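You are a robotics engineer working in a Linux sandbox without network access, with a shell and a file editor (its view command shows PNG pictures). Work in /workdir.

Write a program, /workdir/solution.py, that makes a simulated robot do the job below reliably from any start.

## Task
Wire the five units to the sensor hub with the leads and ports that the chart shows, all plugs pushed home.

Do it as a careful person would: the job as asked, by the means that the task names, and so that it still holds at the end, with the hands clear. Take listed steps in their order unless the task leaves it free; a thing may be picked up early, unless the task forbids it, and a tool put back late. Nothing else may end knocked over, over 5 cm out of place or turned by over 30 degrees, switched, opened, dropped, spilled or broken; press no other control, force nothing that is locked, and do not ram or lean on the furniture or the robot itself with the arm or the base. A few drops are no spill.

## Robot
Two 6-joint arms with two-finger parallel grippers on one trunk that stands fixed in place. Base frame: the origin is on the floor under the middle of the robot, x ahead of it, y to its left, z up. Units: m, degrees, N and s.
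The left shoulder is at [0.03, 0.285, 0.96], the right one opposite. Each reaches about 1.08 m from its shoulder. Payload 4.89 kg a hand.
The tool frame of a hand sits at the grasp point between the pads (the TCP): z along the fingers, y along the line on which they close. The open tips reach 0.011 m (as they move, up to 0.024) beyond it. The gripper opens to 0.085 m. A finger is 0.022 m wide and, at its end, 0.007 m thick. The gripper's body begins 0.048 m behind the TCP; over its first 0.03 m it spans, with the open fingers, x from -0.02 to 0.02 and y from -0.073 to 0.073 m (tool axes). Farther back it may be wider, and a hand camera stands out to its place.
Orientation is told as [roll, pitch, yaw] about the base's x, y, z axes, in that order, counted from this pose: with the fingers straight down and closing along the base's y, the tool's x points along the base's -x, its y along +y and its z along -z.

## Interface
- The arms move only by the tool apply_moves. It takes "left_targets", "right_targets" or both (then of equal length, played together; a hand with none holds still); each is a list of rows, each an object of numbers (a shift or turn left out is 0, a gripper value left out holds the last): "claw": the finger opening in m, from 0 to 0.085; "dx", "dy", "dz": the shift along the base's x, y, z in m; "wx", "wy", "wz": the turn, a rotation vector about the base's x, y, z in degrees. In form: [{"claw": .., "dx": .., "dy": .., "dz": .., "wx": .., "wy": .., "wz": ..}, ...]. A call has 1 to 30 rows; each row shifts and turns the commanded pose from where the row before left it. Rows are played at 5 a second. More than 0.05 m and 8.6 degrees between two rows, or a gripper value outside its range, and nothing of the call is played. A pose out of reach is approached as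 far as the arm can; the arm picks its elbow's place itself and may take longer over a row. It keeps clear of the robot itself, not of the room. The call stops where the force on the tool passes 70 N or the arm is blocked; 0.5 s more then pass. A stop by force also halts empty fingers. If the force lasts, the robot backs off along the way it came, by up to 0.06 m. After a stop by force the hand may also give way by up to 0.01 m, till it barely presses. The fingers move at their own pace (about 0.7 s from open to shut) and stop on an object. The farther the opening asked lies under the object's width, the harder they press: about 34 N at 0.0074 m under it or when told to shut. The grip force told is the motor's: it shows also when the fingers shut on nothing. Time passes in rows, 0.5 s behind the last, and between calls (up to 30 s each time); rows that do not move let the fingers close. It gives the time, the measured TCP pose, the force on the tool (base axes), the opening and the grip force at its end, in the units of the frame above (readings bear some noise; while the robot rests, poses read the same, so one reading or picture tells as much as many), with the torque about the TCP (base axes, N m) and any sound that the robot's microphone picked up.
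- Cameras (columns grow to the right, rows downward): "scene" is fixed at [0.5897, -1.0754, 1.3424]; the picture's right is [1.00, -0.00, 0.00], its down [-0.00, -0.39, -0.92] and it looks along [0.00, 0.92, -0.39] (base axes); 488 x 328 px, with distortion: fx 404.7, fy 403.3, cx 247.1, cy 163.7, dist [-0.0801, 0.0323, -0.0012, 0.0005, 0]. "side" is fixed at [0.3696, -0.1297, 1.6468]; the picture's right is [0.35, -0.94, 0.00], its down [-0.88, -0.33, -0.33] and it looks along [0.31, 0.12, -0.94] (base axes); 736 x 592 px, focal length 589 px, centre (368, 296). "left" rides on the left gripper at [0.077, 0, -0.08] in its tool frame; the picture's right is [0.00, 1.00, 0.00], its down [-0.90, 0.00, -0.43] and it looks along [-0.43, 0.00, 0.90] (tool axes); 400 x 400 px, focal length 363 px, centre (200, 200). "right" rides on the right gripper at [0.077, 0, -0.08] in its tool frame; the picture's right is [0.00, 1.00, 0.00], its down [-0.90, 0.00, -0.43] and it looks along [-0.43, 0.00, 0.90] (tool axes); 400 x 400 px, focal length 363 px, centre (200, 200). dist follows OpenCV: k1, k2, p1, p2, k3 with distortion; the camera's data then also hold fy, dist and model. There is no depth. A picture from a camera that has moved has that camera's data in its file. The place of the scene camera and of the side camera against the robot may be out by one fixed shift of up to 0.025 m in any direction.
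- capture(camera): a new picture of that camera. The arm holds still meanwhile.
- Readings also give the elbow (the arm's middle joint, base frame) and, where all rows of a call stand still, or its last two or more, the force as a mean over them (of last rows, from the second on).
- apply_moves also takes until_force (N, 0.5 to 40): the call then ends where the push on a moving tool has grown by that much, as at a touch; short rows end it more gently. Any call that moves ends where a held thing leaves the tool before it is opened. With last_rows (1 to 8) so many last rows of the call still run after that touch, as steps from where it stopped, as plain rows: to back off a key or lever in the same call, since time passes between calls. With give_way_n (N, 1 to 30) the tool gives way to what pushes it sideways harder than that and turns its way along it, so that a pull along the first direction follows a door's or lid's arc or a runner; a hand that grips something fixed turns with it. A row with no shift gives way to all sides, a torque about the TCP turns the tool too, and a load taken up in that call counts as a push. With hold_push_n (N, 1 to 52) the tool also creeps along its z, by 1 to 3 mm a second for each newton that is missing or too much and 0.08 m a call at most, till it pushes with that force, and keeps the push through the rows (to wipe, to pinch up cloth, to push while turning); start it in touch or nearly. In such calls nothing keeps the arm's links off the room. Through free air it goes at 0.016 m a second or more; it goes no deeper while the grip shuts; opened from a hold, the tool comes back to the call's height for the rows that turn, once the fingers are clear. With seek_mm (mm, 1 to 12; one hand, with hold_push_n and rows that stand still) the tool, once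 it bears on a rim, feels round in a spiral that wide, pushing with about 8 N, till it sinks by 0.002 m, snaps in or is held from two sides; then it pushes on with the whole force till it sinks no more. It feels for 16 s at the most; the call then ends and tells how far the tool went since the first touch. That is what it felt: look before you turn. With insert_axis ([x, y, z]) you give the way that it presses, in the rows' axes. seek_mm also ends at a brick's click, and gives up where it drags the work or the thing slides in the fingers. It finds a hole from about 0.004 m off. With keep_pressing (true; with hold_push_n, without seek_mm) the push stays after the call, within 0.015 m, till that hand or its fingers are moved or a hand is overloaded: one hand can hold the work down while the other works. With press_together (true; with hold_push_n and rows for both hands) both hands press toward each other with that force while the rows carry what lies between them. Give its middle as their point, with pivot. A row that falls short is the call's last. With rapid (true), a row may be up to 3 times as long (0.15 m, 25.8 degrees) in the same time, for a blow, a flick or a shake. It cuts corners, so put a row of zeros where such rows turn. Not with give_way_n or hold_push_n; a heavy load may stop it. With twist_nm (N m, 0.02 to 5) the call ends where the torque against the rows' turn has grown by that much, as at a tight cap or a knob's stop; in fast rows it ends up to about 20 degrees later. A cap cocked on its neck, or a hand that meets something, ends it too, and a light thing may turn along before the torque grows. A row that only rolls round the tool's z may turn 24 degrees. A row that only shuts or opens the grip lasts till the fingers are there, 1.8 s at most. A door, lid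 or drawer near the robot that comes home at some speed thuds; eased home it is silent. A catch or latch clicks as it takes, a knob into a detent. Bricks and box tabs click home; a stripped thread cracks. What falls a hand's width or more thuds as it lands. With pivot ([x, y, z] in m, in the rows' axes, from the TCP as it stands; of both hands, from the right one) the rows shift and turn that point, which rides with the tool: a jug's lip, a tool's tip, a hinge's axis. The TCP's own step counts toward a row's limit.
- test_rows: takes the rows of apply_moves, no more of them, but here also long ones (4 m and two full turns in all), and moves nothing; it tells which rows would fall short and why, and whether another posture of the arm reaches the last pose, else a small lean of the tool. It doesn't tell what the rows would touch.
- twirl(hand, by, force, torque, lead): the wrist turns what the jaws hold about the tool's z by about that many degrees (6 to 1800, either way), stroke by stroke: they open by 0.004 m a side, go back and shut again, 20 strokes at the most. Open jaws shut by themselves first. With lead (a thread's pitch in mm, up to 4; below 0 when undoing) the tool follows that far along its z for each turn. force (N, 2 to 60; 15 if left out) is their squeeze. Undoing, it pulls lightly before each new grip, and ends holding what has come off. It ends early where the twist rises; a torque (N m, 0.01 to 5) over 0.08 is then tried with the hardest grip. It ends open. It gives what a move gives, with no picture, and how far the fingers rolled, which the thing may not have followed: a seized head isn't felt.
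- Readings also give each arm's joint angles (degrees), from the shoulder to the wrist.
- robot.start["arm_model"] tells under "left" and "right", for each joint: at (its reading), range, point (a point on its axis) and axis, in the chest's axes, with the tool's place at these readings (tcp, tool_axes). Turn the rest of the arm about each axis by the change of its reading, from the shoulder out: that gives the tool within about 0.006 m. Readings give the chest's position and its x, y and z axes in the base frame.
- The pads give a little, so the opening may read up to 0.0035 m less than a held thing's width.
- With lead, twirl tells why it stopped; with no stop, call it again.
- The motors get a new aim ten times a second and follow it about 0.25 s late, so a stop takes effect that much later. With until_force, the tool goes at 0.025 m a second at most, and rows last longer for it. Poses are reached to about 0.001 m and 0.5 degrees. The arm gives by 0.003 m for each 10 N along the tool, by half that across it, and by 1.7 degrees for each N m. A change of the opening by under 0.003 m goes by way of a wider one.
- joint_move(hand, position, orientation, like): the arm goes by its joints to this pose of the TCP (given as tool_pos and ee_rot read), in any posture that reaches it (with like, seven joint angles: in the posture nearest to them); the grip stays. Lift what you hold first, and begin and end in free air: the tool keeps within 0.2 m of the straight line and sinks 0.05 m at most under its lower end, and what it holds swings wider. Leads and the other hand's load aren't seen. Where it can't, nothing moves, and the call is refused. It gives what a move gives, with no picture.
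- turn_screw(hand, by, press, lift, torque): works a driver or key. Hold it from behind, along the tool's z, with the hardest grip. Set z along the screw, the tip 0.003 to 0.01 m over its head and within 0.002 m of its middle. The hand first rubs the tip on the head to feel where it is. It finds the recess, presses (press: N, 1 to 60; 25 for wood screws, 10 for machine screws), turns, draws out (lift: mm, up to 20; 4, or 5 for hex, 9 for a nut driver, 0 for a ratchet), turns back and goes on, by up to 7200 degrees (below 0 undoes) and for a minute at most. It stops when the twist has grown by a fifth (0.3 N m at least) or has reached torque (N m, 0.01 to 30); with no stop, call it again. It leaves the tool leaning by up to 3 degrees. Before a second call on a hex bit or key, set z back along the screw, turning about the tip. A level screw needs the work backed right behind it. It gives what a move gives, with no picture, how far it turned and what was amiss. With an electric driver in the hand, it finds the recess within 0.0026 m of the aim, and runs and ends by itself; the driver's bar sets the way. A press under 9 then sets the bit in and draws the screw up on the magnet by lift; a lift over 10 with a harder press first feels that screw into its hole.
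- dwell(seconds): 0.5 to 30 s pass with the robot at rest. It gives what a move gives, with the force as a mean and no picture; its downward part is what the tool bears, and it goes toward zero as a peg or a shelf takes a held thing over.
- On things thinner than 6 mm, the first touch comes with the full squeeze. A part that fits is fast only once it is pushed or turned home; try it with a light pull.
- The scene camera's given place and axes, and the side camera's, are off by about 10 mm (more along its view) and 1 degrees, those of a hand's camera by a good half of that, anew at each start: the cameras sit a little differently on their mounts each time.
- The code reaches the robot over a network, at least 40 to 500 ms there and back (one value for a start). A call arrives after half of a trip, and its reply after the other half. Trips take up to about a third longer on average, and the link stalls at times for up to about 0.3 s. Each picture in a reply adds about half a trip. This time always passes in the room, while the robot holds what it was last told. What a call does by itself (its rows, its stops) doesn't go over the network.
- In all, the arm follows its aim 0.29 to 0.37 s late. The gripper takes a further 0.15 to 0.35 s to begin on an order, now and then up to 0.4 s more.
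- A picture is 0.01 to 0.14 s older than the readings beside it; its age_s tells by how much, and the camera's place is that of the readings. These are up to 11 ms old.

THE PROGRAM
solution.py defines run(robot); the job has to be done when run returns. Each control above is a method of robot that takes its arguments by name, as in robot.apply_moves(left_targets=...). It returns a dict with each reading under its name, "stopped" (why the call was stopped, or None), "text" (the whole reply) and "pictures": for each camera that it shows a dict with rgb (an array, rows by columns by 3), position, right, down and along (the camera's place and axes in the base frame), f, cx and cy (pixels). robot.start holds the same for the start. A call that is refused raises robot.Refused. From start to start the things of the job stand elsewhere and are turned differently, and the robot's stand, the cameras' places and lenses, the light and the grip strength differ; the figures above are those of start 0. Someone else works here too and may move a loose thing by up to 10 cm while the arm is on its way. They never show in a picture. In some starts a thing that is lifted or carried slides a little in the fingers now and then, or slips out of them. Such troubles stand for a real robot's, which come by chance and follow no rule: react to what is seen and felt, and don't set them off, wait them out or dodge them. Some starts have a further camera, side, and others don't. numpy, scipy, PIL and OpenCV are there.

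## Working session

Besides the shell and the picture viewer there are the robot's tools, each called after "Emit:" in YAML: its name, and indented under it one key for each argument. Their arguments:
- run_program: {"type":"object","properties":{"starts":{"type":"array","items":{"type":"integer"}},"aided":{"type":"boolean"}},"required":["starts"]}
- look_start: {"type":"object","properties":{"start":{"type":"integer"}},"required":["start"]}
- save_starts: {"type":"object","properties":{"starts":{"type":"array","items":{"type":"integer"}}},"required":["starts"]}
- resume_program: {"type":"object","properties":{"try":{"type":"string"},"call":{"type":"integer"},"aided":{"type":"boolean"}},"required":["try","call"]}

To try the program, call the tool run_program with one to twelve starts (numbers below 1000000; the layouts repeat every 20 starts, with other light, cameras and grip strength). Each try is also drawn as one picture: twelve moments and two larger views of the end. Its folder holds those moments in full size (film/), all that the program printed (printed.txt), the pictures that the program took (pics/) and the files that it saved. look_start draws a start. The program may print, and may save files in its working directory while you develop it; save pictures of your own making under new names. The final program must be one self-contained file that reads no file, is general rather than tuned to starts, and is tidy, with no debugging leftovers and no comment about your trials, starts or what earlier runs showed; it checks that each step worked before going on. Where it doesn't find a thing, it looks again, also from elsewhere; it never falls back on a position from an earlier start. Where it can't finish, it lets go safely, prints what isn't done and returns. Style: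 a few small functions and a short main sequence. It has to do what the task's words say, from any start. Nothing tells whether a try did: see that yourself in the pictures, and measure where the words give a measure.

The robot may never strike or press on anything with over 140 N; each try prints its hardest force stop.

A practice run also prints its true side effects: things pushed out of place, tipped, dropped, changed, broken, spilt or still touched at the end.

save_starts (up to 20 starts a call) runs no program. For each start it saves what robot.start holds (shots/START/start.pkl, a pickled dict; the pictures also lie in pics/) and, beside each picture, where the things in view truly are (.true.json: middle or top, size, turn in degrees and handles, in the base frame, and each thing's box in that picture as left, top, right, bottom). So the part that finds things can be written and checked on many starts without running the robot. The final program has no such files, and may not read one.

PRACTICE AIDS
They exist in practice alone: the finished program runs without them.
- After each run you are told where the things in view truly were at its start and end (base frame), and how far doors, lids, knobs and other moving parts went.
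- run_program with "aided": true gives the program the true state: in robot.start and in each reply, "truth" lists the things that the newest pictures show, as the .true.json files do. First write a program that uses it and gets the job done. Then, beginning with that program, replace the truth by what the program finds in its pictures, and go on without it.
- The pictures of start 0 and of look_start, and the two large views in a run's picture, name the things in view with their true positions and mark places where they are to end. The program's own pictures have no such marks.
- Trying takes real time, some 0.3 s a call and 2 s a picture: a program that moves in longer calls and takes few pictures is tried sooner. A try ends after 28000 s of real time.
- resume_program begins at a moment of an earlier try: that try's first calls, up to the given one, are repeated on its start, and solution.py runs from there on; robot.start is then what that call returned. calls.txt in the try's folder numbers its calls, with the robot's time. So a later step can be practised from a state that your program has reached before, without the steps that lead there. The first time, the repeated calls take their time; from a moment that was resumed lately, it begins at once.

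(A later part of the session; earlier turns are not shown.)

```bash
cd /workdir && ls && wc -l *.py
```

```text
ba.py
base1.py
coarse.py
exp1.py
m1.py
m2.py
m3.py
m4.py
mont.py
pics
plug.py
runs
shots
solution.py
start0
tools.py
v
   84 ba.py
  232 base1.py
   44 coarse.py
   73 exp1.py
   14 m1.py
   29 m2.py
   14 m3.py
   23 m4.py
   10 mont.py
   93 plug.py
  305 solution.py
   18 tools.py
  939 total
```

```bash
cd /workdir && cat base1.py
```

```text
import itertools
import cv2
import numpy as np
from scipy import ndimage as ndi
from scipy.optimize import least_squares
from scipy.spatial.transform import Rotation as Rot
from scipy.special import expit
np.set_printoptions(precision=4,suppress=True,linewidth=170)
Z=np.array([0,0,1.])
R0=np.diag([-1.,1,-1])
CAMP=np.array([0.077,0,-0.08]); ALONG=np.array([-0.4306,0,0.9025])
def Rc(p): return np.array([p['right'],p['down'],p['along']]).T
def ray(p,uv):
    d=Rc(p)@np.array([(uv[0]-p['cx'])/p['f'],(uv[1]-p['cy'])/p['f'],1]); return d/np.linalg.norm(d)
def project(p,X):
    c=(np.asarray(X,float)-p['position'])@np.array([p['right'],p['down'],p['along']]).T
    z=np.maximum(c[...,2],1e-3); x,y=c[...,0]/z,c[...,1]/z
    if p.get('dist') is not None:
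        k1,k2,p1,p2,k3=p['dist']; r=np.minimum(x*x+y*y,2.0); g=1+r*(k1+r*(k2+r*k3))
        x,y=x*g+2*p1*x*y+p2*(r+2*x*x), y*g+p1*(r+2*y*y)+2*p2*x*y
    return np.stack([p['f']*x+p['cx'],p.get('fy',p['f'])*y+p['cy']],-1)
def hue_masks(rgb):
    h,s,v=cv2.split(cv2.cvtColor(rgb.astype(np.float32)/255,cv2.COLOR_RGB2HSV))
    ok=v>0.1
    return dict(red=ok&((h<16)|(h>340))&(s>0.5),yellow=ok&(h>34)&(h<60)&(s>0.62),blue=ok&(h>204)&(h<240)&(s>0.42))
def coarse(pics):
    step=0.01
    xs=np.arange(0.0,1.4,step); ys=np.arange(-0.9,0.9,step)
    G=np.stack(np.meshgrid(xs,ys,[0.78],indexing='ij'),-1)[:,:,0]
    maps={c:0 for c in ('red','yellow','blue')}
    for p in pics:
        uv=project(p,G).astype(np.float32)
        for c,m in hue_masks(p['rgb']).items():
            o=cv2.remap(m.astype(np.float32),uv[...,0],uv[...,1],cv2.INTER_LINEAR)
            maps[c]=maps[c]+cv2.blur(o,(5,5))
    best=(-1,)
    for a in np.radians(np.arange(-88,89,2)):
        u=np.array([np.sin(a),-np.cos(a)])
        sc=1
        for c,d in dict(yellow=-0.147,red=0.147,blue=0.222).items():
            sc=sc*cv2.warpAffine(maps[c],np.array([[1,0,-d*u[1]/step],[0,1,-d*u[0]/step]]),maps[c].shape[::-1])
        i=np.unravel_index(np.argmax(sc),sc.shape)
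        if sc[i]>best[0]: best=(sc[i],G[i],np.degrees(a))
    return best
def frame(a):
    n=np.array([np.cos(np.radians(a)),np.sin(np.radians(a)),0]); return np.array([n[1],-n[0],0]),n
def sample(p,X,img=None):
    uv=project(p,X).astype(np.float32)
    return cv2.remap(p['rgb'].astype(np.float32) if img is None else img,uv[...,0],uv[...,1],cv2.INTER_CUBIC,borderValue=(np.nan,)*3)
def holes(p,c,a,step=0.0004):
    u,n=frame(a)
    us=np.arange(-0.36,0.42,step); zs=np.arange(-0.05,0.05,step)
    G=c+us[None,:,None]*u+zs[:,None,None]*Z
    im=sample(p,G); ok=np.isfinite(im[...,0])
    g=np.log(np.nan_to_num(im).clip(0).sum(-1)+15)
    s=ndi.gaussian_filter(g,0.0008/step)
    r=0.0046/step
    ring=np.array([np.roll(s,(int(round(r*np.sin(t))),int(round(r*np.cos(t)))),(0,1)) for t in np.arange(12)*np.pi/6])
    r=0.0012/step
    core=np.array([np.roll(s,(int(round(r*np.sin(t))),int(round(r*np.cos(t)))),(0,1)) for t in np.arange(6)*np.pi/3])
    sc=ring.min(0)-core.max(0)
    sc[~ndi.binary_erosion(ok,iterations=15)]=0
    out=[]
    yy,xx=np.mgrid[-12:13,-12:13]; rr=np.hypot(xx,yy)
    for i,j in zip(*np.nonzero((sc>0.08)&(sc==ndi.maximum_filter(sc,15)))):
        y,x=float(i),float(j)
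        for _ in range(3):
            w=cv2.getRectSubPix(g.astype(np.float32),(25,25),(x,y))
            lo=np.median(w[rr<4]); hi=np.median(w[(rr>9.5)&(rr<12)])
            m=np.clip(((hi-w)/(hi-lo)-0.3)/0.4,0,1)*(rr<9.5)
            x+=(m*xx).sum()/m.sum(); y+=(m*yy).sum()/m.sum()
        X=c+(us[0]+x*step)*u+(zs[0]+y*step)*Z
        out.append((project(p,X),sc[i,j],2*np.sqrt(m.sum()/np.pi)*step))
    return out
def corrected(p,d):
    R=Rc(p); R2=R@Rot.from_rotvec(d[3:6]).as_matrix()
    q=dict(p,position=p['position']+R@d[:3],right=R2[:,0],down=R2[:,1],along=R2[:,2])
    if len(d)>6: q['f']=p['f']*(1+d[6])
    return q
def tracks(P,H,tol):
    O=np.array([p['position'] for p,h in zip(P,H) for _ in h]); D=np.array([ray(p,x[0]) for p,h in zip(P,H) for x in h])
    V=np.array([k for k,h in enumerate(H) for _ in h]); U=np.array([x[0] for h in H for x in h])
    cand=[]
    for i in range(len(V)):
        for j in range(i):
            if V[i]==V[j] or D[i]@D[j]>0.97: continue
            t=np.linalg.lstsq(np.c_[D[i],-D[j]],O[j]-O[i],rcond=None)[0]
            A,B=O[i]+t[0]*D[i],O[j]+t[1]*D[j]
            if np.linalg.norm(A-B)<tol and 0.12<min(t) and max(t)<0.45: cand.append((A+B)/2)
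    cand=np.array(cand); free=np.ones(len(V),bool); out=[]
    dist=np.linalg.norm(np.cross(cand[:,None]-O[None],D[None]),axis=-1)
    while True:
        w=np.clip(1-(dist/tol)**2,0,1)*free
        s=sum(w[:,V==k].max(1) for k in set(V)); b=np.argmax(s)
        if s[b]<1.2: break
        ids=[np.flatnonzero(V==k)[np.argmax(w[b,V==k])] for k in set(V) if w[b,V==k].max()>0]
        free[ids]=False; out.append((cand[b],[(V[i],U[i]) for i in ids]))
    return out
def adjust(P,T,nd=6):
    def res(x):
        Q=[corrected(p,x[:nd]) for p in P]; X=x[nd:].reshape(-1,3)
        return np.concatenate([project(Q[k],X[i])-uv for i,(_,ob) in enumerate(T) for k,uv in ob]+[x[:3]/0.02,x[3:nd]/0.04])
    s=least_squares(res,np.r_[np.zeros(nd),np.concatenate([t[0] for t in T])],loss='soft_l1',f_scale=0.4,x_scale=0.001)
    return s.x[:nd],s.x[nd:].reshape(-1,3),s
def chroma(rgb):
    l=np.log(cv2.GaussianBlur(rgb.astype(np.float32),(0,0),0.6)+8); return np.stack([l[...,0]-l[...,1],l[...,2]-l[...,1],l[...,1]],-1)
COLOURS=('red','yellow','green','blue','white')
def classify(p,mat):
    a,b,l=cv2.split(chroma(p['rgb'])-mat.astype(np.float32))
    lab=np.zeros(a.shape,np.uint8)
    lab[(a>0.055)&(a<0.17)&(b>-0.03)&(b<0.13)&(l>-0.85)]=5
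    lab[(b>0.27)&(a<0.08)]=4
    lab[(a<-0.27)&(b<-0.1)]=3
    lab[(b<-0.4)&(a>0)]=2
    lab[(a>0.42)&(b>-0.45)]=1
    lab[l<-2.0]=0
    return lab
def ring(x,r): 
    t=np.arange(12)*np.pi/6
    return np.c_[np.full(12,x),r*np.cos(t),r*np.sin(t)]
_d=np.array([d/np.linalg.norm(d) for d in itertools.product((0,1),repeat=3) if any(d)])
BODY=np.concatenate([(np.array([0.011,0.005,0.005])+0.002*_d)*s for s in itertools.product((-1,1),repeat=3)])
BOOT=np.r_[ring(-0.013,0.0045),ring(-0.0235,0.003)]
PIN=np.r_[ring(0.013,0.0025),ring(0.0225,0.0025),ring(0.024,0.0013)]
STUB=np.r_[ring(-0.023,0.002),ring(-0.036,0.002)]
def outline_distance(p,parts,pos,R,px):
    best=np.inf
    for part in parts:
        uv=project(p,pos+part@R.T)
        h=uv[cv2.convexHull(uv.astype(np.float32),returnPoints=False)[:,0]]
        e=np.roll(h,-1,0)-h; nrm=np.c_[e[:,1],-e[:,0]]/(np.linalg.norm(e,axis=1)[:,None]+1e-9)
        best=np.minimum(best,(px@nrm.T-(h*nrm).sum(1)).max(1))
    return best
def plug_rot(x): return Rot.from_euler('xyz',[x[5],-x[4],x[3]]).as_matrix()
def crop(p,colour,pos,reach=0.034):
    k=COLOURS.index(colour)+1
    s=p['f']/((pos-p['position'])@p['along']); c=project(p,pos); h,w=p['lab'].shape
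    x0,y0=np.maximum(c-reach*s*1.15,0).astype(int); x1,y1=np.clip(c+reach*s*1.15,0,[w,h]).astype(int)
    yy,xx=np.mgrid[y0:max(y0,y1),x0:max(x0,x1)]; lab=p['lab'][yy,xx].ravel()
    known=(lab==0)|(lab==k)|(lab==5)
    return np.c_[xx.ravel(),yy.ravel()].astype(float),lab==k,known,s/1000
def fit_plug(pics,colour,x0,sd):
    solid=[BODY,BOOT]+[PIN]*(colour=='white'); x=np.array(x0,float); sd=np.array(sd); free=sd>0
    for soft in (1.2,0.5,0.25):
        data=[]
        for p in pics:
            px,own,known,s=crop(p,colour,x[:3])
            m=known&(np.abs(outline_distance(p,solid,x[:3],plug_rot(x),px))<s*(1+3*soft))
            data.append((p,px[m],own[m],max(soft*s,0.5),s))
        def res(v):
            y=x.copy(); y[free]+=v*sd[free]; R=plug_rot(y)
            return np.concatenate([(expit(-outline_distance(p,solid+[STUB],y[:3],R,px)/w)-own)/s for p,px,own,w,s in data]+[(y-x0)[free]/sd[free]])
        x[free]+=least_squares(res,np.zeros(free.sum()),max_nfev=8,xtol=1e-3,ftol=1e-3).x*sd[free]
    return x
def match(p,colour,x):
    px,own,known,s=crop(p,colour,x[:3]); R=plug_rot(x)
    d=outline_distance(p,[BODY,BOOT],x[:3],R,px); e=outline_distance(p,[BODY,BOOT,STUB]+[PIN]*(colour=='white'),x[:3],R,px)
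    ins=d<-0.4*s; out=(e>0.4*s)&(d<3*s)
    area=sum(cv2.contourArea(cv2.convexHull(project(p,x[:3]+b@R.T).astype(np.float32))) for b in (BODY,))
    seen=(ins&own).sum()/area
    return (ins&own).sum()/max(1,(ins&known).sum())-(out&own).sum()/max(1,(out&known).sum()),seen
def find_plugs(p,colour,o,u,n):
    g=o+np.arange(-0.42,0.5,0.002)[None,:,None]*u+np.arange(-0.45,-0.004,0.002)[:,None,None]*n+0.008*Z
    uv=project(p,g).astype(np.float32)
    m=cv2.remap((p['lab']==COLOURS.index(colour)+1).astype(np.float32),uv[...,0],uv[...,1],cv2.INTER_LINEAR)
    b=ndi.gaussian_filter(m,2.5); wide=ndi.uniform_filter(m,21)
    out=[]
    for i,j in zip(*np.nonzero((b>0.5)&(wide<0.55)&(b==ndi.maximum_filter(b,9)))):
        pos=g[i,j]-0.001*Z
        yaw=max(np.arange(18)*np.pi/9,key=lambda a:match(p,colour,np.r_[pos,a,0,0])[0])
        fits=[fit_plug([p],colour,np.r_[pos,a,0,0],[.01,.01,0,.5,0,0]) for a in (yaw,yaw+np.pi)]
        q=[match(p,colour,x) for x in fits]
        k=int(q[1][0]>q[0][0]); out.append((fits[k],q[k],q[1-k][0]))
    return out

def pose(r,h):
    return np.array(r[h+'_tool_pos']), Rot.from_euler('xyz',r[h+'_ee_rot'],degrees=True).as_matrix()@R0
def ori(yaw,tilt,roll=0):
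    return Rot.from_euler('yxz',[-tilt,roll,yaw],degrees=True).as_matrix()@R0
class B:
    def __init__(s,robot):
        s.r=robot; s.last=robot.start; s.d=np.zeros(6); s.mat=None; s.n=0
    def pose(s): return pose(s.last,'right')
    def rows(s,rows,h='right',**k):
        s.last=s.r.apply_moves(**{h+'_targets':rows},**k); s.n+=1
        snd=[l for l in s.last['text'].split('\n') if 'sound' in l.lower() or 'click' in l.lower() or 'thud' in l.lower()]
        if s.last['stopped'] or snd: print('   call',s.n,'stopped',s.last['stopped'],snd)
        return s.last
    def go(s,p,R,claw=None,settle=1,h='right',step=0.04,**k):
        p0,Rr=pose(s.last,h)
        w=Rot.from_matrix(R@Rr.T).as_rotvec(degrees=True); d=np.array(p)-p0
        n=int(max(1,np.ceil(np.linalg.norm(d)/step),np.ceil(np.linalg.norm(w)/7)))
        f=np.array([1.]*(n-1)+[0.6,0.3,0.1] if n>1 else [0.7,0.3])/n
        rows=[dict(zip(['dx','dy','dz','wx','wy','wz'],map(float,np.r_[d,w]*x))) for x in f]
        if claw is not None: rows[0]['claw']=claw
        s.rows(rows+[{}]*settle,h,**k)
        p1,R1=pose(s.last,h)
        s.err=np.r_[(p1-p)*1000,Rot.from_matrix(R1@R.T).as_rotvec(degrees=True)]
        return s.last
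    def snap(s):
        p=corrected(s.r.capture(camera='right')['pictures']['right'],s.d); s.n+=1
        if s.mat is not None: p['lab']=classify(p,s.mat)
        return p
    def look(s,X,R,D,claw=None):
        s.go(X-R@(CAMP+D*ALONG),R,claw)
        p=s.snap(); t,Rt=s.pose()
        s.drift=Rt.T@(p['position']-t)-CAMP
        return p
def survey(b):
    robot=b.r
    b.go([0.3,0.62,1.15],ori(0,0),h='left',settle=0)
    sc,c,a=coarse(list(robot.start['pictures'].values()))
    u,n=frame(a)
    p=b.look(c+0.035*u,ori(a,10),0.62)
    sc,c,a=coarse([p]); u,n=frame(a); c=c-0.025*n
    P=[]
    for du,dy,t,r in [(-0.18,-25,35,0),(-0.18,0,20,0),(-0.16,25,35,0),(-0.04,25,25,-25),(-0.03,0,42,0),(-0.02,-28,25,25),(0.1,-25,35,0),(0.11,0,12,0),(0.13,28,32,0),(0.24,25,30,0),(0.25,0,38,0),(0.24,-25,28,0)]:
        P.append(b.look(c+du*u,ori(a+dy,t,r),0.25))
        print('survey err',b.err.round(1),(b.drift*1000).round(2))
    H=[holes(p,c,a) for p in P]
    T=tracks(P,H,0.008)
    T=[t for t in T if abs((t[0]-c)@n)<0.04 and abs(t[0][2]-0.775)<0.014 and len(t[1])>2]
    d,X,s=adjust(P,T)
    X=X[np.abs(X[:,2]-np.median(X[:,2]))<0.002]
    X=X[np.argsort(X@u)]
    u=X[-1]-X[0]; u[2]=0; u/=np.linalg.norm(u); n=np.cross(Z,u); o=X[2:7].mean(0)-0.04*Z
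    print('cal',d[:3]*1000,np.degrees(d[3:]),np.std(s.fun),len(X),'o',o,'u',((X-o)@u*1000).round(1),((X-o)@n*1000).round(1),X[:,2])
    b.d=d
    g=o+np.arange(-0.2,0.25,0.005)[:,None,None]*u+np.arange(-0.09,-0.03,0.005)[None,:,None]*n
    b.mat=np.nanmedian(np.concatenate([sample(corrected(p,d),g,chroma(p['rgb'])).reshape(-1,3) for p in P]),0)
    print('mat',b.mat,'d',list(d))
    return X,o,u,n
```

```bash
cd /workdir && cat exp1.py; cat m4.py; cat tools.py mont.py
```

```text
import pickle,builtins
_f=open('log.txt','w')
def print(*a): builtins.print(*a,file=_f,flush=True)
def run(robot):
    b=B(robot); X,o,u,n=survey(b); a=np.degrees(np.arctan2(n[1],n[0]))
    loc=lambda v:(np.array([u,n,Z])@v)
    jobs=[('green',0,3),('red',1,5),('yellow',2,7),('blue',4,8),('white',6,9)]
    TILT=15; log=[]
    for colour,i,j in jobs:
        done=[]
        for port in (i,j):
            cands=[]
            mid=((X[i]+X[j])/2-o)@u
            for du in (0,0.12,-0.12):
                p=b.look(o+(mid+du)*u-0.16*n,ori(a,-10),0.42,0.085)
                for x,q,q2 in find_plugs(p,colour,o,u,n):
                    if q[0]>0.8 and q[1]>0.6 and not any(np.linalg.norm(project(p,X[k]-0.013*n)-project(p,x[:3]))<15 for k in done): cands.append(x)
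                if len(cands)>=2-len(done): break
            if not cands: print(colour,'not found'); continue
            x=min(cands,key=lambda x:x[:3]@u)
            for D in (0.2,):
                p=b.look(x[:3],ori(np.degrees(x[3]),0),D,0.03)
                x=fit_plug([p],colour,x,[.01,.01,0,.5,0,0])
            print(colour,port,'at',loc(x[:3]-o),round(np.degrees(x[3])-a),np.round(match(p,colour,x),2))
            R=ori(np.degrees(x[3]),TILT); Rp=plug_rot(x)
            tip=x[:3]-0.002*Rp[:,0]+Z*(0.0015+0.011*np.sin(np.radians(TILT))-0.007)
            g=tip-0.0235*R[:,2]
            b.go(g+0.025*Z,R); p1=b.snap()
            b.go(g,R,step=0.008,until_force=8)
            print('  down',b.err.round(1),b.last['right_contact_force'])
            t0,Rt0=b.pose()
            b.rows([{'claw':0.0},{}]); 
            print('  shut',b.last['right_opening'],b.last['right_gripper_force'],b.last['right_contact_force'],(b.pose()[0]-t0)*1000)
            t0,Rt0=b.pose(); p2=b.snap()
            hold=Rt0.T@(x[:3]-t0); hold[1]=0
            ax=Rt0.T@Rp[:,0]; tilt=np.degrees(np.arctan2(ax[2],-ax[0]))
            b.go(t0+0.04*Z,R,step=0.015); p3=b.snap(); t3=b.pose()
            R=ori(a,tilt); home=X[port]-0.013*n-R@hold
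            b.go(home-0.045*n+0.005*Z,R,step=0.02); p4=b.snap(); t4=b.pose()
            print('  carried',b.last['right_contact_force'],b.last['right_opening'])
            N=len(log)
            off={4:0.001*u,5:0.001*Z,6:0.002*u,7:-0.002*Z,8:0.003*Z}.get(N,0*u)
            b.go(home-0.015*n+off,R,step=0.01); print('  pre',loc(b.err[:3]).round(1),b.err[3:].round(1),'off',loc(off))
            p5=b.snap(); t5=b.pose()
            f0=np.array(b.last['right_contact_force'])*0
            row=lambda d:dict(zip(['dx','dy','dz'],map(float,d)))
            def show(t):
                f=loc(np.array(b.last.get('right_mean force',b.last['right_contact_force'])))
                print('  ',t,b.last['t'],(loc(b.pose()[0]-home)*1000).round(1),f.round(1),b.last['right_ee_rot'],[k for k in b.last if not k.startswith(('left','right','chest')) and k not in('t','text','pictures','stopped')]); return f
            if N<1:
                for k in range(16):
                    b.rows([row(n*(0.004 if k==0 else 0.002)),{},{}])
                    if show('in')[1]<-22: break
            else:
                b.rows([row(n*0.004)]*6,until_force=18); f=show('push')
                if N==1: print(b.last['text'])
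                if (b.pose()[0]-home)@n<-0.003:
                    b.rows([{}]*5,hold_push_n=20,seek_mm=4,insert_axis=list(map(float,n))); f=show('seek'); print(b.last['text'][:300],b.last['text'][-300:])
            p6=b.snap(); t6=b.pose()
            f=show('rest')
            b.rows([row(n*f[1]*0.00015),{},{}]); f=show('ease')
            if N<2:
              for k in range(7):
                b.rows([row(-n*0.0007),{},{}])
                if show('out')[1]>(4 if N==1 else 30): break
              b.rows([row(n*0.003)]*5,until_force=20); f=show('push')
              b.rows([row(n*f[1]*0.00015),{},{}]); f=show('ease')
            b.rows([{'claw':0.024},{}])
            b.go(b.pose()[0]+0.05*Z-0.015*n,R,step=0.015); p7=b.snap()
            log.append(dict(colour=colour,port=port,x=x,hold=hold,tilt=tilt,pics=[p1,p2,p3,p4,p5,p6,p7],tools=[None,(t0,Rt0),t3,t4,t5,t6,None]))
            done.append(port)
    b.look(o+0.04*u-0.1*n,ori(a,0),0.6,0.085)
    pickle.dump(dict(log=log,X=X,o=o,u=u,n=n,d=b.d,mat=b.mat),open('log.pkl','wb'))
from plug import *
for k in [0,4,6,7,8,13,17,18]:
    cal=pickle.load(open(f'v/cal{k}.pkl','rb'))
    L=[corrected(p,cal['d']) for p in pickle.load(open(f'runs/003_start{k}/log.pkl','rb'))['log']]
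    mat=np.median([np.median(chroma(p['rgb'])[60:250,60:340].reshape(-1,3),0) for p in L[12:]],0)
    u,n=frame(45); X=cal['X']; X=X[np.abs(X[:,2]-0.78)<0.002]; o=X[np.argsort(X@u)][4]-0.04*Z
    us=np.arange(-0.4,0.5,0.002); ns=np.arange(-0.45,0,0.002)
    g=o+us[None,:,None]*u+ns[:,None,None]*n; m=0
    for p in L[12:15]:
        c=sample(p,g,chroma(p['rgb']))-mat
        m=m|((np.abs(c[...,0])<0.035)&(np.abs(c[...,1])<0.05)&(c[...,2]>-0.8))
    m=ndi.binary_opening(m,iterations=2)
    print(k,'edge n',[round(ns[np.argmax(m[:,np.searchsorted(us,x)])],3) for x in(-.2,0,.3)],'u range',us[m[170]].min().round(3),us[m[170]].max().round(3))
ims=[]
for k,i in [(16,0),(16,2),(16,4),(16,6),(16,8),(11,4),(11,8),(9,9),(3,9),(9,6)]:
    D=pickle.load(open(f'runs/005_start{k}/log.pkl','rb')); l=D['log'][i]
    for j in (2,4):
        p=l['pics'][j]; t,R=l['tools'][j]; th=np.radians(l['tilt'])
        ax=R@[-np.cos(th),0,np.sin(th)]; x=np.r_[t+R@l['hold'],np.arctan2(ax[1],ax[0]),np.arcsin(ax[2]),0]
        im=cv2.resize((255*(p['rgb'][:,:,::-1]/255)**0.65).astype(np.uint8),None,fx=2.5,fy=2.5,interpolation=cv2.INTER_CUBIC); 
        if j==2: draw(im,p,x,z=2.5)
        c=(project(p,x[:3])*2.5).astype(int); ims.append(im[c[1]-170:c[1]+150,c[0]-80:c[0]+80])
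mont(ims,10,'v/b.png')
import cv2, numpy as np, json, glob, pickle
from mont import mont
def load(f):
    d=json.load(open(f[:-4]+'.json'))
    p={k:(np.array(v) if isinstance(v,list) else v) for k,v in d.items()}
    p['rgb']=cv2.imread(f)[:,:,::-1].copy(); return p
def Rc(p): return np.array([p['right'],p['down'],p['along']]).T
def ray(p,uv):
    d=Rc(p)@np.array([(uv[0]-p['cx'])/p['f'],(uv[1]-p['cy'])/p['f'],1]); return d/np.linalg.norm(d)
def proj(p,X):
    c=(np.asarray(X)-p['position'])@Rc(p); return c[...,:2]/c[...,2:]*p['f']+[p['cx'],p['cy']]
def tri(obs):
    A=np.zeros((3,3));b=np.zeros(3)
    for p,uv in obs:
        d=ray(p,uv);M=np.eye(3)-np.outer(d,d);A+=M;b+=M@p['position']
    X=np.linalg.solve(A,b); return X,[np.round(proj(p,X)-uv,1) for p,uv in obs]
def onz(p,uv,z):
    d=ray(p,uv); return p['position']+d*(z-p['position'][2])/d[2]
import cv2, numpy as np
def mont(ims, cols, path, labels=None):
    h=max(i.shape[0] for i in ims); w=max(i.shape[1] for i in ims)
    rows=(len(ims)+cols-1)//cols
    out=np.zeros((rows*h,cols*w,3),np.uint8)
    for k,i in enumerate(ims):
        if i.ndim==2: i=cv2.cvtColor(i,cv2.COLOR_GRAY2BGR)
        r,c=divmod(k,cols); out[r*h:r*h+i.shape[0],c*w:c*w+i.shape[1]]=i
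        if labels: cv2.putText(out,str(labels[k]),(c*w+4,r*h+16),0,0.55,(0,255,255),1,cv2.LINE_AA)
    cv2.imwrite(path,out)
```

View /workdir/v/b.png

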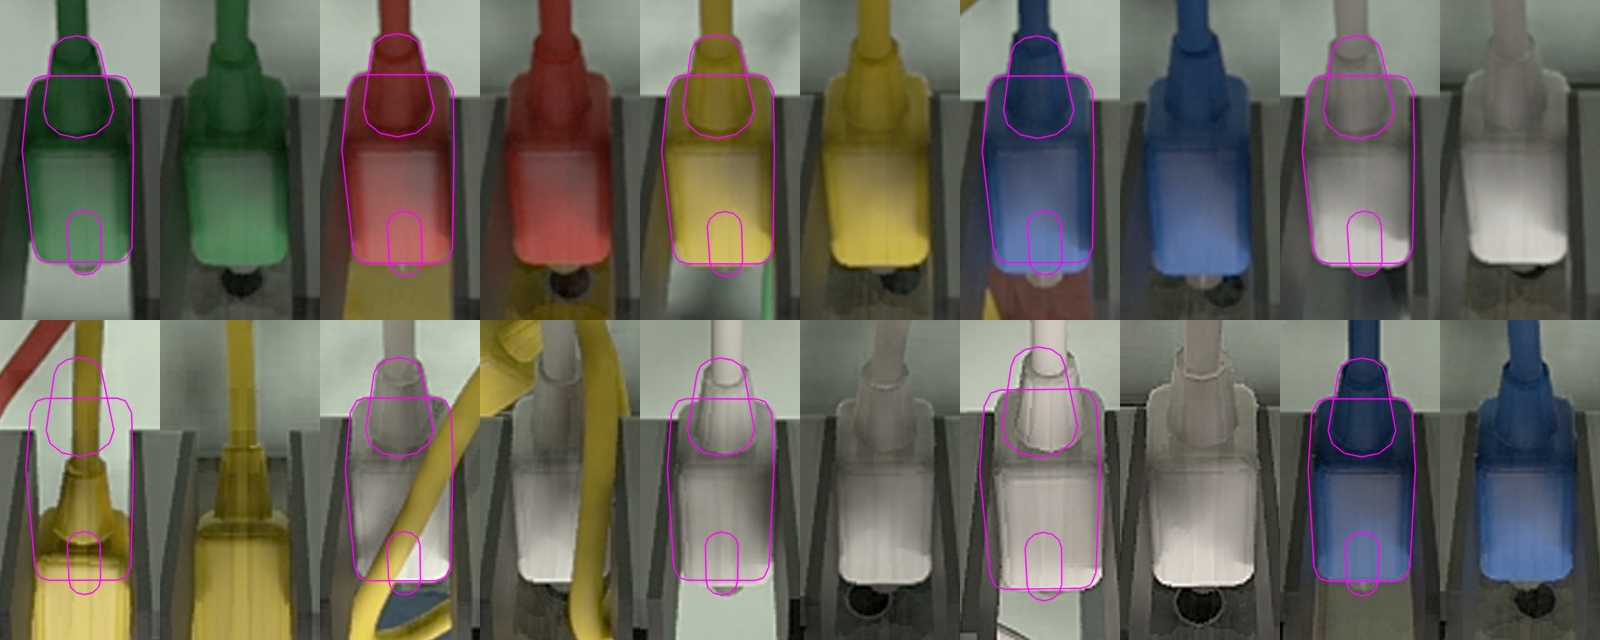

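View /workdir/start0/pics/000_side.png

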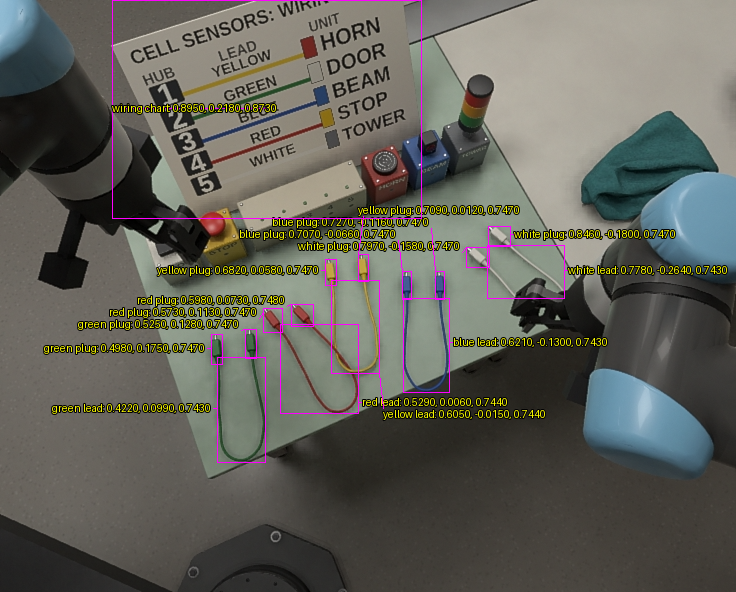

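```bash
cd /workdir && ls runs runs/005_start16 runs/005_start16/pics | head -120; cat runs/005_start16/log.txt | head -90; cat shots/0/pics/*side.true.json | head -80; ls shots/0 shots/0/pics
```

```text
runs:
002_start0
003_start0
003_start13
003_start17
003_start18
003_start4
003_start6
003_start7
003_start8
004_start11
005_start11
005_start16
005_start3
005_start9

runs/005_start16:
calls.txt
film
film.png
log.pkl
log.txt
pics
printed.txt
solution.py

runs/005_start16/pics:
000_left.json
000_left.png
000_right.json
000_right.png
000_scene.json
000_scene.png
000_side.json
000_side.png
004_right.json
004_right.png
006_right.json
006_right.png
009_right.json
009_right.png
011_right.json
011_right.png
014_right.json
014_right.png
016_right.json
016_right.png
019_right.json
019_right.png
021_right.json
021_right.png
024_right.json
024_right.png
026_right.json
026_right.png
029_right.json
029_right.png
031_right.json
031_right.png
034_right.json
034_right.png
037_right.json
037_right.png
039_right.json
039_right.png
042_right.json
042_right.png
045_right.json
045_right.png
048_right.json
048_right.png
050_right.json
050_right.png
053_right.json
053_right.png
068_right.json
068_right.png
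084_right.json
084_right.png
087_right.json
087_right.png
089_right.json
089_right.png
092_right.json
092_right.png
095_right.json
095_right.png
098_right.json
098_right.png
100_right.json
100_right.png
102_right.json
102_right.png
105_right.json
105_right.png
114_right.json
114_right.png
116_right.json
116_right.png
119_right.json
119_right.png
121_right.json
121_right.png
125_right.json
125_right.png
127_right.json
127_right.png
129_right.json
129_right.png
132_right.json
132_right.png
134_right.json
134_right.png
138_right.json
138_right.png
141_right.json
141_right.png
143_right.json
143_right.png
146_right.json
survey err [ 0.1 -1.7  1.1 -0.2 -0.  -0.1] [ 0.12 -0.58  0.12]
survey err [ 1.  -0.7 -0.7  0.3 -0.  -0. ] [ 0.23 -0.56  0.22]
survey err [0.5 1.4 0.4 0.  0.  0. ] [ 0.45 -0.32 -0.35]
survey err [-0.8 -0.5 -0.6 -0.   0.   0.1] [ 0.49 -0.26 -0.25]
survey err [ 0.6  1.2  0.2 -0.2 -0.2 -0.1] [ 0.09 -0.3  -0.17]
survey err [-0.9 -1.3 -0.7  0.3  0.   0.1] [-0.15 -0.46 -0.18]
survey err [-0.2  0.5  0.8  0.   0.   0. ] [ 0.03 -0.69 -0.19]
survey err [ 0.2 -0.5 -0.3  0.1  0.2  0. ] [ 0.28 -0.25  0.15]
survey err [ 0.3  1.4 -0.5 -0.  -0.1 -0.3] [ 0.72 -0.11 -0.28]
survey err [-0.6 -2.1  0.5  0.1 -0.2  0. ] [ 0.22 -0.38 -0.35]
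survey err [ 0.3  1.1  0.1 -0.1  0.2 -0. ] [ 0.23 -0.71 -0.53]
survey err [-0.7 -0.2 -0.9  0.3  0.1  0.1] [-0.44 -0.67 -0.24]
cal [ 5.5406 -1.3765  2.4304] [-0.3983 -0.5734  0.0905] 0.11479697568701341 10 o [0.6702 0.0439 0.7402] u [-219.9 -144.9  -72.   -36.    -0.    36.    72.   145.   220.1  295.3] [ 0.3 -0.1  0.  -0.  -0.  -0.   0.   0.2  0.3  0.3] [0.7799 0.7802 0.7802 0.7802 0.7802 0.7802 0.7802 0.7803 0.7802 0.7803]
mat [-0.0912 -0.1029  5.0675] d [np.float64(0.005540612704112245), np.float64(-0.0013764669768684611), np.float64(0.0024304389275761596), np.float64(-0.006951969545401244), np.float64(-0.010006935057562918), np.float64(0.0015788228838303575)]
green 0 at [-0.2193 -0.1384  0.007 ] 4 [0.99 1.06]
  down [ 0.2 -0.8  1.4  0.1  0.1 -0.1] [-0.2, -0.2, -0.4]
  shut 0.0141 20.9 [-0.9, 0.4, 0.4] [0.  0.  0.1]
  carried [0.6, 1.0, -0.1] 0.0141
  pre [-0.7 -0.7  0.9] [-0.1  0.   0.2] off [0. 0. 0.]
   in 76.3 [ -1.  -11.    0.9] [-0.2  0.  -0.2] [-0.1, -14.9, 45.2] []
   in 77.9 [-0.5 -9.8  0.1] [ 1.3 -0.6 -0.5] [0.0, -14.9, 45.0] []
   in 79.5 [-0.4 -8.5  0.4] [ 1.6 -2.5  0.1] [0.0, -14.8, 44.9] []
   in 81.2 [-0.4 -7.4  0.3] [ 2.6 -4.7  0.8] [0.0, -14.7, 44.8] []
   in 82.8 [-0.4 -5.6  0.5] [ 2.5 -6.8  1. ] [0.0, -14.6, 44.8] []
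   in 84.4 [-0.8 -4.4  0.5] [  3.2 -10.1   1.1] [-0.1, -14.4, 44.8] []
   in 86.0 [-0.5 -1.9  0.4] [ 2.3 -7.8  0.4] [0.0, -14.5, 44.8] ['heard']
   in 87.7 [-0.6 -0.5  0.4] [ 2.2 -8.   0.3] [0.0, -14.5, 44.8] []
   in 89.3 [-0.7 -0.5  0.5] [  3.4 -13.2   1.9] [-0.1, -14.4, 44.8] []
   in 90.9 [-0.6 -0.3  0.5] [  2.1 -18.    2.8] [0.0, -14.1, 44.9] []
   in 92.5 [-0.5  1.4 -0. ] [  3.7 -22.5   2.7] [-0.1, -13.7, 44.9] []
   rest 92.5 [-0.5  1.4 -0. ] [  3.7 -22.5   2.7] [-0.1, -13.7, 44.9] []
   ease 94.7 [-0.4  1.2 -0.2] [  1.8 -12.2   1.6] [0.0, -14.1, 44.9] []
   out 96.3 [-0.5  1.1 -0.3] [ 2.7 -9.   1.2] [0.0, -14.3, 44.9] []
   out 97.9 [-0.5  1.1 -0.3] [ 2.7 -8.7  1.2] [0.0, -14.3, 44.9] []
   out 99.5 [-0.4  1.  -0.3] [ 1.  -6.7  1.1] [0.1, -14.4, 44.9] []
   out 101.2 [-0.5  0.9 -0.4] [ 1.5 -4.4  0.4] [0.0, -14.6, 44.9] []
   out 102.8 [-0.4  0.9 -0.4] [-0.  -2.7 -1.9] [0.1, -14.6, 45.0] []
   out 104.4 [-0.4  0.9 -0.4] [ 0.  -0.  -2.8] [0.1, -14.7, 44.9] []
   out 106.1 [-0.4  0.8 -0.4] [ 0.8  2.4 -3.8] [0.1, -14.8, 44.9] []
   call 63 stopped stopped in row 5 (right hand): the force on the tool changed by as much as was asked; the commanded pose now lies on the row's line, as far along as the tool got []
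   push 107.8 [-0.4  2.  -0.4] [-0.3  1.8 -2.3] [0.2, -14.5, 44.9] ['stopped in row 5 (right hand)']
   ease 109.5 [-0.4  2.  -0.4] [ 0.4  0.2 -0.2] [0.2, -14.5, 44.9] []
green 3 at [-0.1493 -0.1209  0.007 ] 323 [0.98 1.07]
  down [ 0.6  0.9 -0.6  0.1  0.  -0.2] [0.4, 0.1, 0.6]
  shut 0.0142 21.0 [-0.3, 0.1, 0.1] [ 0.   0.  -0.1]
  carried [0.2, -0.4, -0.2] 0.0142
  pre [-0.1 -0.1  0.2] [-0.1 -0.1  0.2] off [0. 0. 0.]
   call 83 stopped stopped in row 6 (right hand): the force on the tool changed by as much as was asked; the commanded pose now lies on the row's line, as far along as the tool got []
   push 141.3 [-0.2  0.6 -0.4] [ 0.5  0.2 -2.1] [-0.1, -14.4, 45.2] ['heard', 'stopped in row 6 (right hand)']
t: 141.3
left_tool_pos: [0.3009, 0.6206, 1.1505]
left_ee_rot: [0.0, -0.1, 0.0]
left_contact_force: [0.1, -0.4, -0.2]
left_moment: [-0.04, 0.0, -0.02]
left_opening: 0.085
left_gripper_force: 0.1
left_joint angles: [-65.2, -28.8, 0.0, 110.0, 81.3, 89.9, -65.2]
left_elbow: [-0.0176, 0.2315, 1.3315]
right_tool_pos: [0.6306, 0.0555, 0.7992]
right_ee_rot: [-0.1, -14.4, 45.2]
right_contact_force: [0.5, -0.2, -2.1]
right_moment: [-0.04, 0.03, -0.03]
right_opening: 0.0142
right_gripper_force: 20.7
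right_joint angles: [28.0, 42.0, 0.0, 90.7, 146.5, 85.9, -16.6]
right_elbow: [0.3106, -0.2803, 1.2772]
right joints allow a turn about the tool's z of: [190.0, -150.0]
chest position: [0.0002, 0.0, 0.96]
chest axes: [[1.0, 0.0001, -0.0001], [-0.0001, 1.0, 0.0], [0.0001, 0.0, 1.0]]
heard: snap
stopped in row 6 (right hand): the force on the tool changed by as much as was asked; the commanded pose now lies on the row's line, as far along as the tool got
   rest 141.3 [-0.2  0.6 -0.4] [ 0.5  0.2 -2.1] [-0.1, -14.4, 45.2] ['heard', 'stopped in row 6 (right hand)']
   ease 143.4 [-0.4  0.5 -0.5] [-0.6 -0.  -0.5] [-0.3, -14.7, 45.2] []
   out 145.0 [-0.4  0.5 -0.5] [-0.3 -0.2 -0.1] [-0.3, -14.7, 45.2] []
   out 146.7 [-0.3  0.4 -0.6] [-1.   4.2 -0.8] [-0.3, -15.0, 45.3] []
   call 88 stopped stopped in row 5 (right hand): the force on the tool changed by as much as was asked; the commanded pose now lies on the row's line, as far along as the tool got []
   push 148.4 [-0.2  1.3 -0.5] [ 0.2  0.5 -2.1] [0.0, -14.4, 45.1] ['stopped in row 5 (right hand)']
   ease 150.0 [-0.4  1.2 -0.7] [-0.1  0.2 -2.6] [-0.2, -14.7, 45.1] []
red 1 at [-0.1381 -0.0659  0.007 ] 9 [1.   1.08]
  down [ 1.2  0.   1.  -0.2  0.  -0.2] [0.5, 0.1, 0.4]
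  shut 0.0141 20.7 [0.5, 0.4, -0.8] [0. 0. 0.]
  carried [0.5, 0.9, -0.4] 0.0141
  pre [ 0.1 -0.2  0.2] [ 0.1 -0.3 -0.1] off [0. 0. 0.]
   call 108 stopped stopped in row 6 (right hand): the force on the tool changed by as much as was asked; the commanded pose now lies on the row's line, as far along as the tool got []
   push 180.9 [-0.5  1.3 -0.1] [-0.1  1.6 -1.7] [-0.2, -14.2, 44.9] ['heard', 'stopped in row 6 (right hand)']
   rest 180.9 [-0.5  1.3 -0.1] [-0.1  1.6 -1.7] [-0.2, -14.2, 44.9] ['heard', 'stopped in row 6 (right hand)']
   ease 183.0 [-0.5  1.1 -0.3] [ 0.1  0.  -0.1] [-0.5, -14.5, 45.0] []
red 5 at [-0.0845 -0.0579  0.007 ] 368 [0.98 1.07]
  down [ 0.7 -0.2 -0.1 -0.3 -0.  -0. ] [-0.7, -0.5, 0.3]
  shut 0.0139 20.4 [0.1, 0.9, 0.7] [0. 0. 0.]
{"time_s": 0.0, "things": [{"name": "green lead", "centre": [0.422, 0.099, 0.743], "corners": [[0.357, 0.088, 0.742], [0.38, 0.051, 0.742], [0.507, 0.117, 0.747], [0.479, 0.164, 0.747]], "top_z": 0.747, "box": [217, 357, 265, 462]}, {"name": "green plug", "centre": [0.498, 0.175, 0.747], "size": [0.014, 0.014, 0.048], "yaw": -59.0, "tilt": 90, "foot_top_z": [0.74, 0.754], "box": [211, 334, 222, 364]}, {"name": "green plug", "centre": [0.525, 0.128, 0.747], "size": [0.014, 0.014, 0.048], "yaw": -59.0, "tilt": 90, "foot_top_z": [0.74, 0.754], "box": [245, 329, 256, 358]}, {"name": "red lead", "centre": [0.529, 0.006, 0.744], "corners": [[0.562, 0.094, 0.747], [0.474, -0.03, 0.742], [0.506, -0.057, 0.742], [0.588, 0.053, 0.748]], "top_z": 0.748, "box": [280, 324, 358, 413]}, {"name": "red plug", "centre": [0.573, 0.113, 0.747], "size": [0.014, 0.014, 0.048], "yaw": -31.0, "tilt": 90, "foot_top_z": [0.74, 0.754], "box": [263, 308, 282, 332]}, {"name": "red plug", "centre": [0.598, 0.073, 0.748], "size": [0.014, 0.014, 0.048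], "yaw": -26.0, "tilt": 88, "foot_top_z": [0.74, 0.756], "box": [291, 304, 313, 326]}, {"name": "white lead", "centre": [0.778, -0.264, 0.743], "corners": [[0.788, -0.178, 0.747], [0.731, -0.31, 0.742], [0.771, -0.327, 0.742], [0.837, -0.2, 0.747]], "top_z": 0.747, "box": [487, 245, 564, 298]}, {"name": "white plug", "centre": [0.797, -0.158, 0.747], "size": [0.014, 0.014, 0.048], "yaw": -24.0, "tilt": 90, "foot_top_z": [0.74, 0.754], "box": [466, 247, 489, 267]}, {"name": "white plug", "centre": [0.846, -0.18, 0.747], "size": [0.014, 0.014, 0.048], "yaw": -24.0, "tilt": 90, "foot_top_z": [0.74, 0.754], "box": [488, 226, 510, 246]}, {"name": "blue lead", "centre": [0.621, -0.13, 0.743], "corners": [[0.557, -0.136, 0.742], [0.572, -0.169, 0.742], [0.707, -0.124, 0.747], [0.686, -0.074, 0.747]], "top_z": 0.747, "box": [403, 298, 449, 392]}, {"name": "blue plug", "centre": [0.707, -0.066, 0.747], "size": [0.014, 0.014, 0.048], "yaw": -68.0, "tilt": 90, "foot_top_z": [0.74, 0.754], "box": [402, 271, 411, 299]}, {"name": "blue plug", "centre": [0.727, -0.116, 0.747], "size": [0.014, 0.014, 0.048], "yaw": -68.0, "tilt": 90, "foot_top_z": [0.74, 0.754], "box": [435, 271, 444, 299]}, {"name": "yellow lead", "centre": [0.605, -0.015, 0.744], "corners": [[0.543, -0.024, 0.746], [0.565, -0.063, 0.747], [0.69, 0.001, 0.747], [0.663, 0.047, 0.747]], "top_z": 0.748, "box": [331, 280, 379, 373]}, {"name": "yellow plug", "centre": [0.682, 0.058, 0.747], "size": [0.014, 0.014, 0.048], "yaw": -60.0, "tilt": 90, "foot_top_z": [0.74, 0.754], "box": [325, 259, 336, 285]}, {"name": "yellow plug", "centre": [0.709, 0.012, 0.747], "size": [0.014, 0.014, 0.048], "yaw": -62.0, "tilt": 90, "foot_top_z": [0.74, 0.754], "box": [358, 254, 368, 281]}, {"name": "wiring chart", "centre": [0.895, 0.218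, 0.873], "size": [0.42, 0.193, 0.265], "yaw": -46.0, "tilt": 0, "foot_top_z": [0.74, 1.005], "box": [112, 0, 421, 218]}]}shots/0:
pics
start.pkl

shots/0/pics:
000_left.json
000_left.png
000_left.true.json
000_right.json
000_right.png
000_right.true.json
000_scene.json
000_scene.png
000_scene.true.json
000_side.json
000_side.png
000_side.true.json
```

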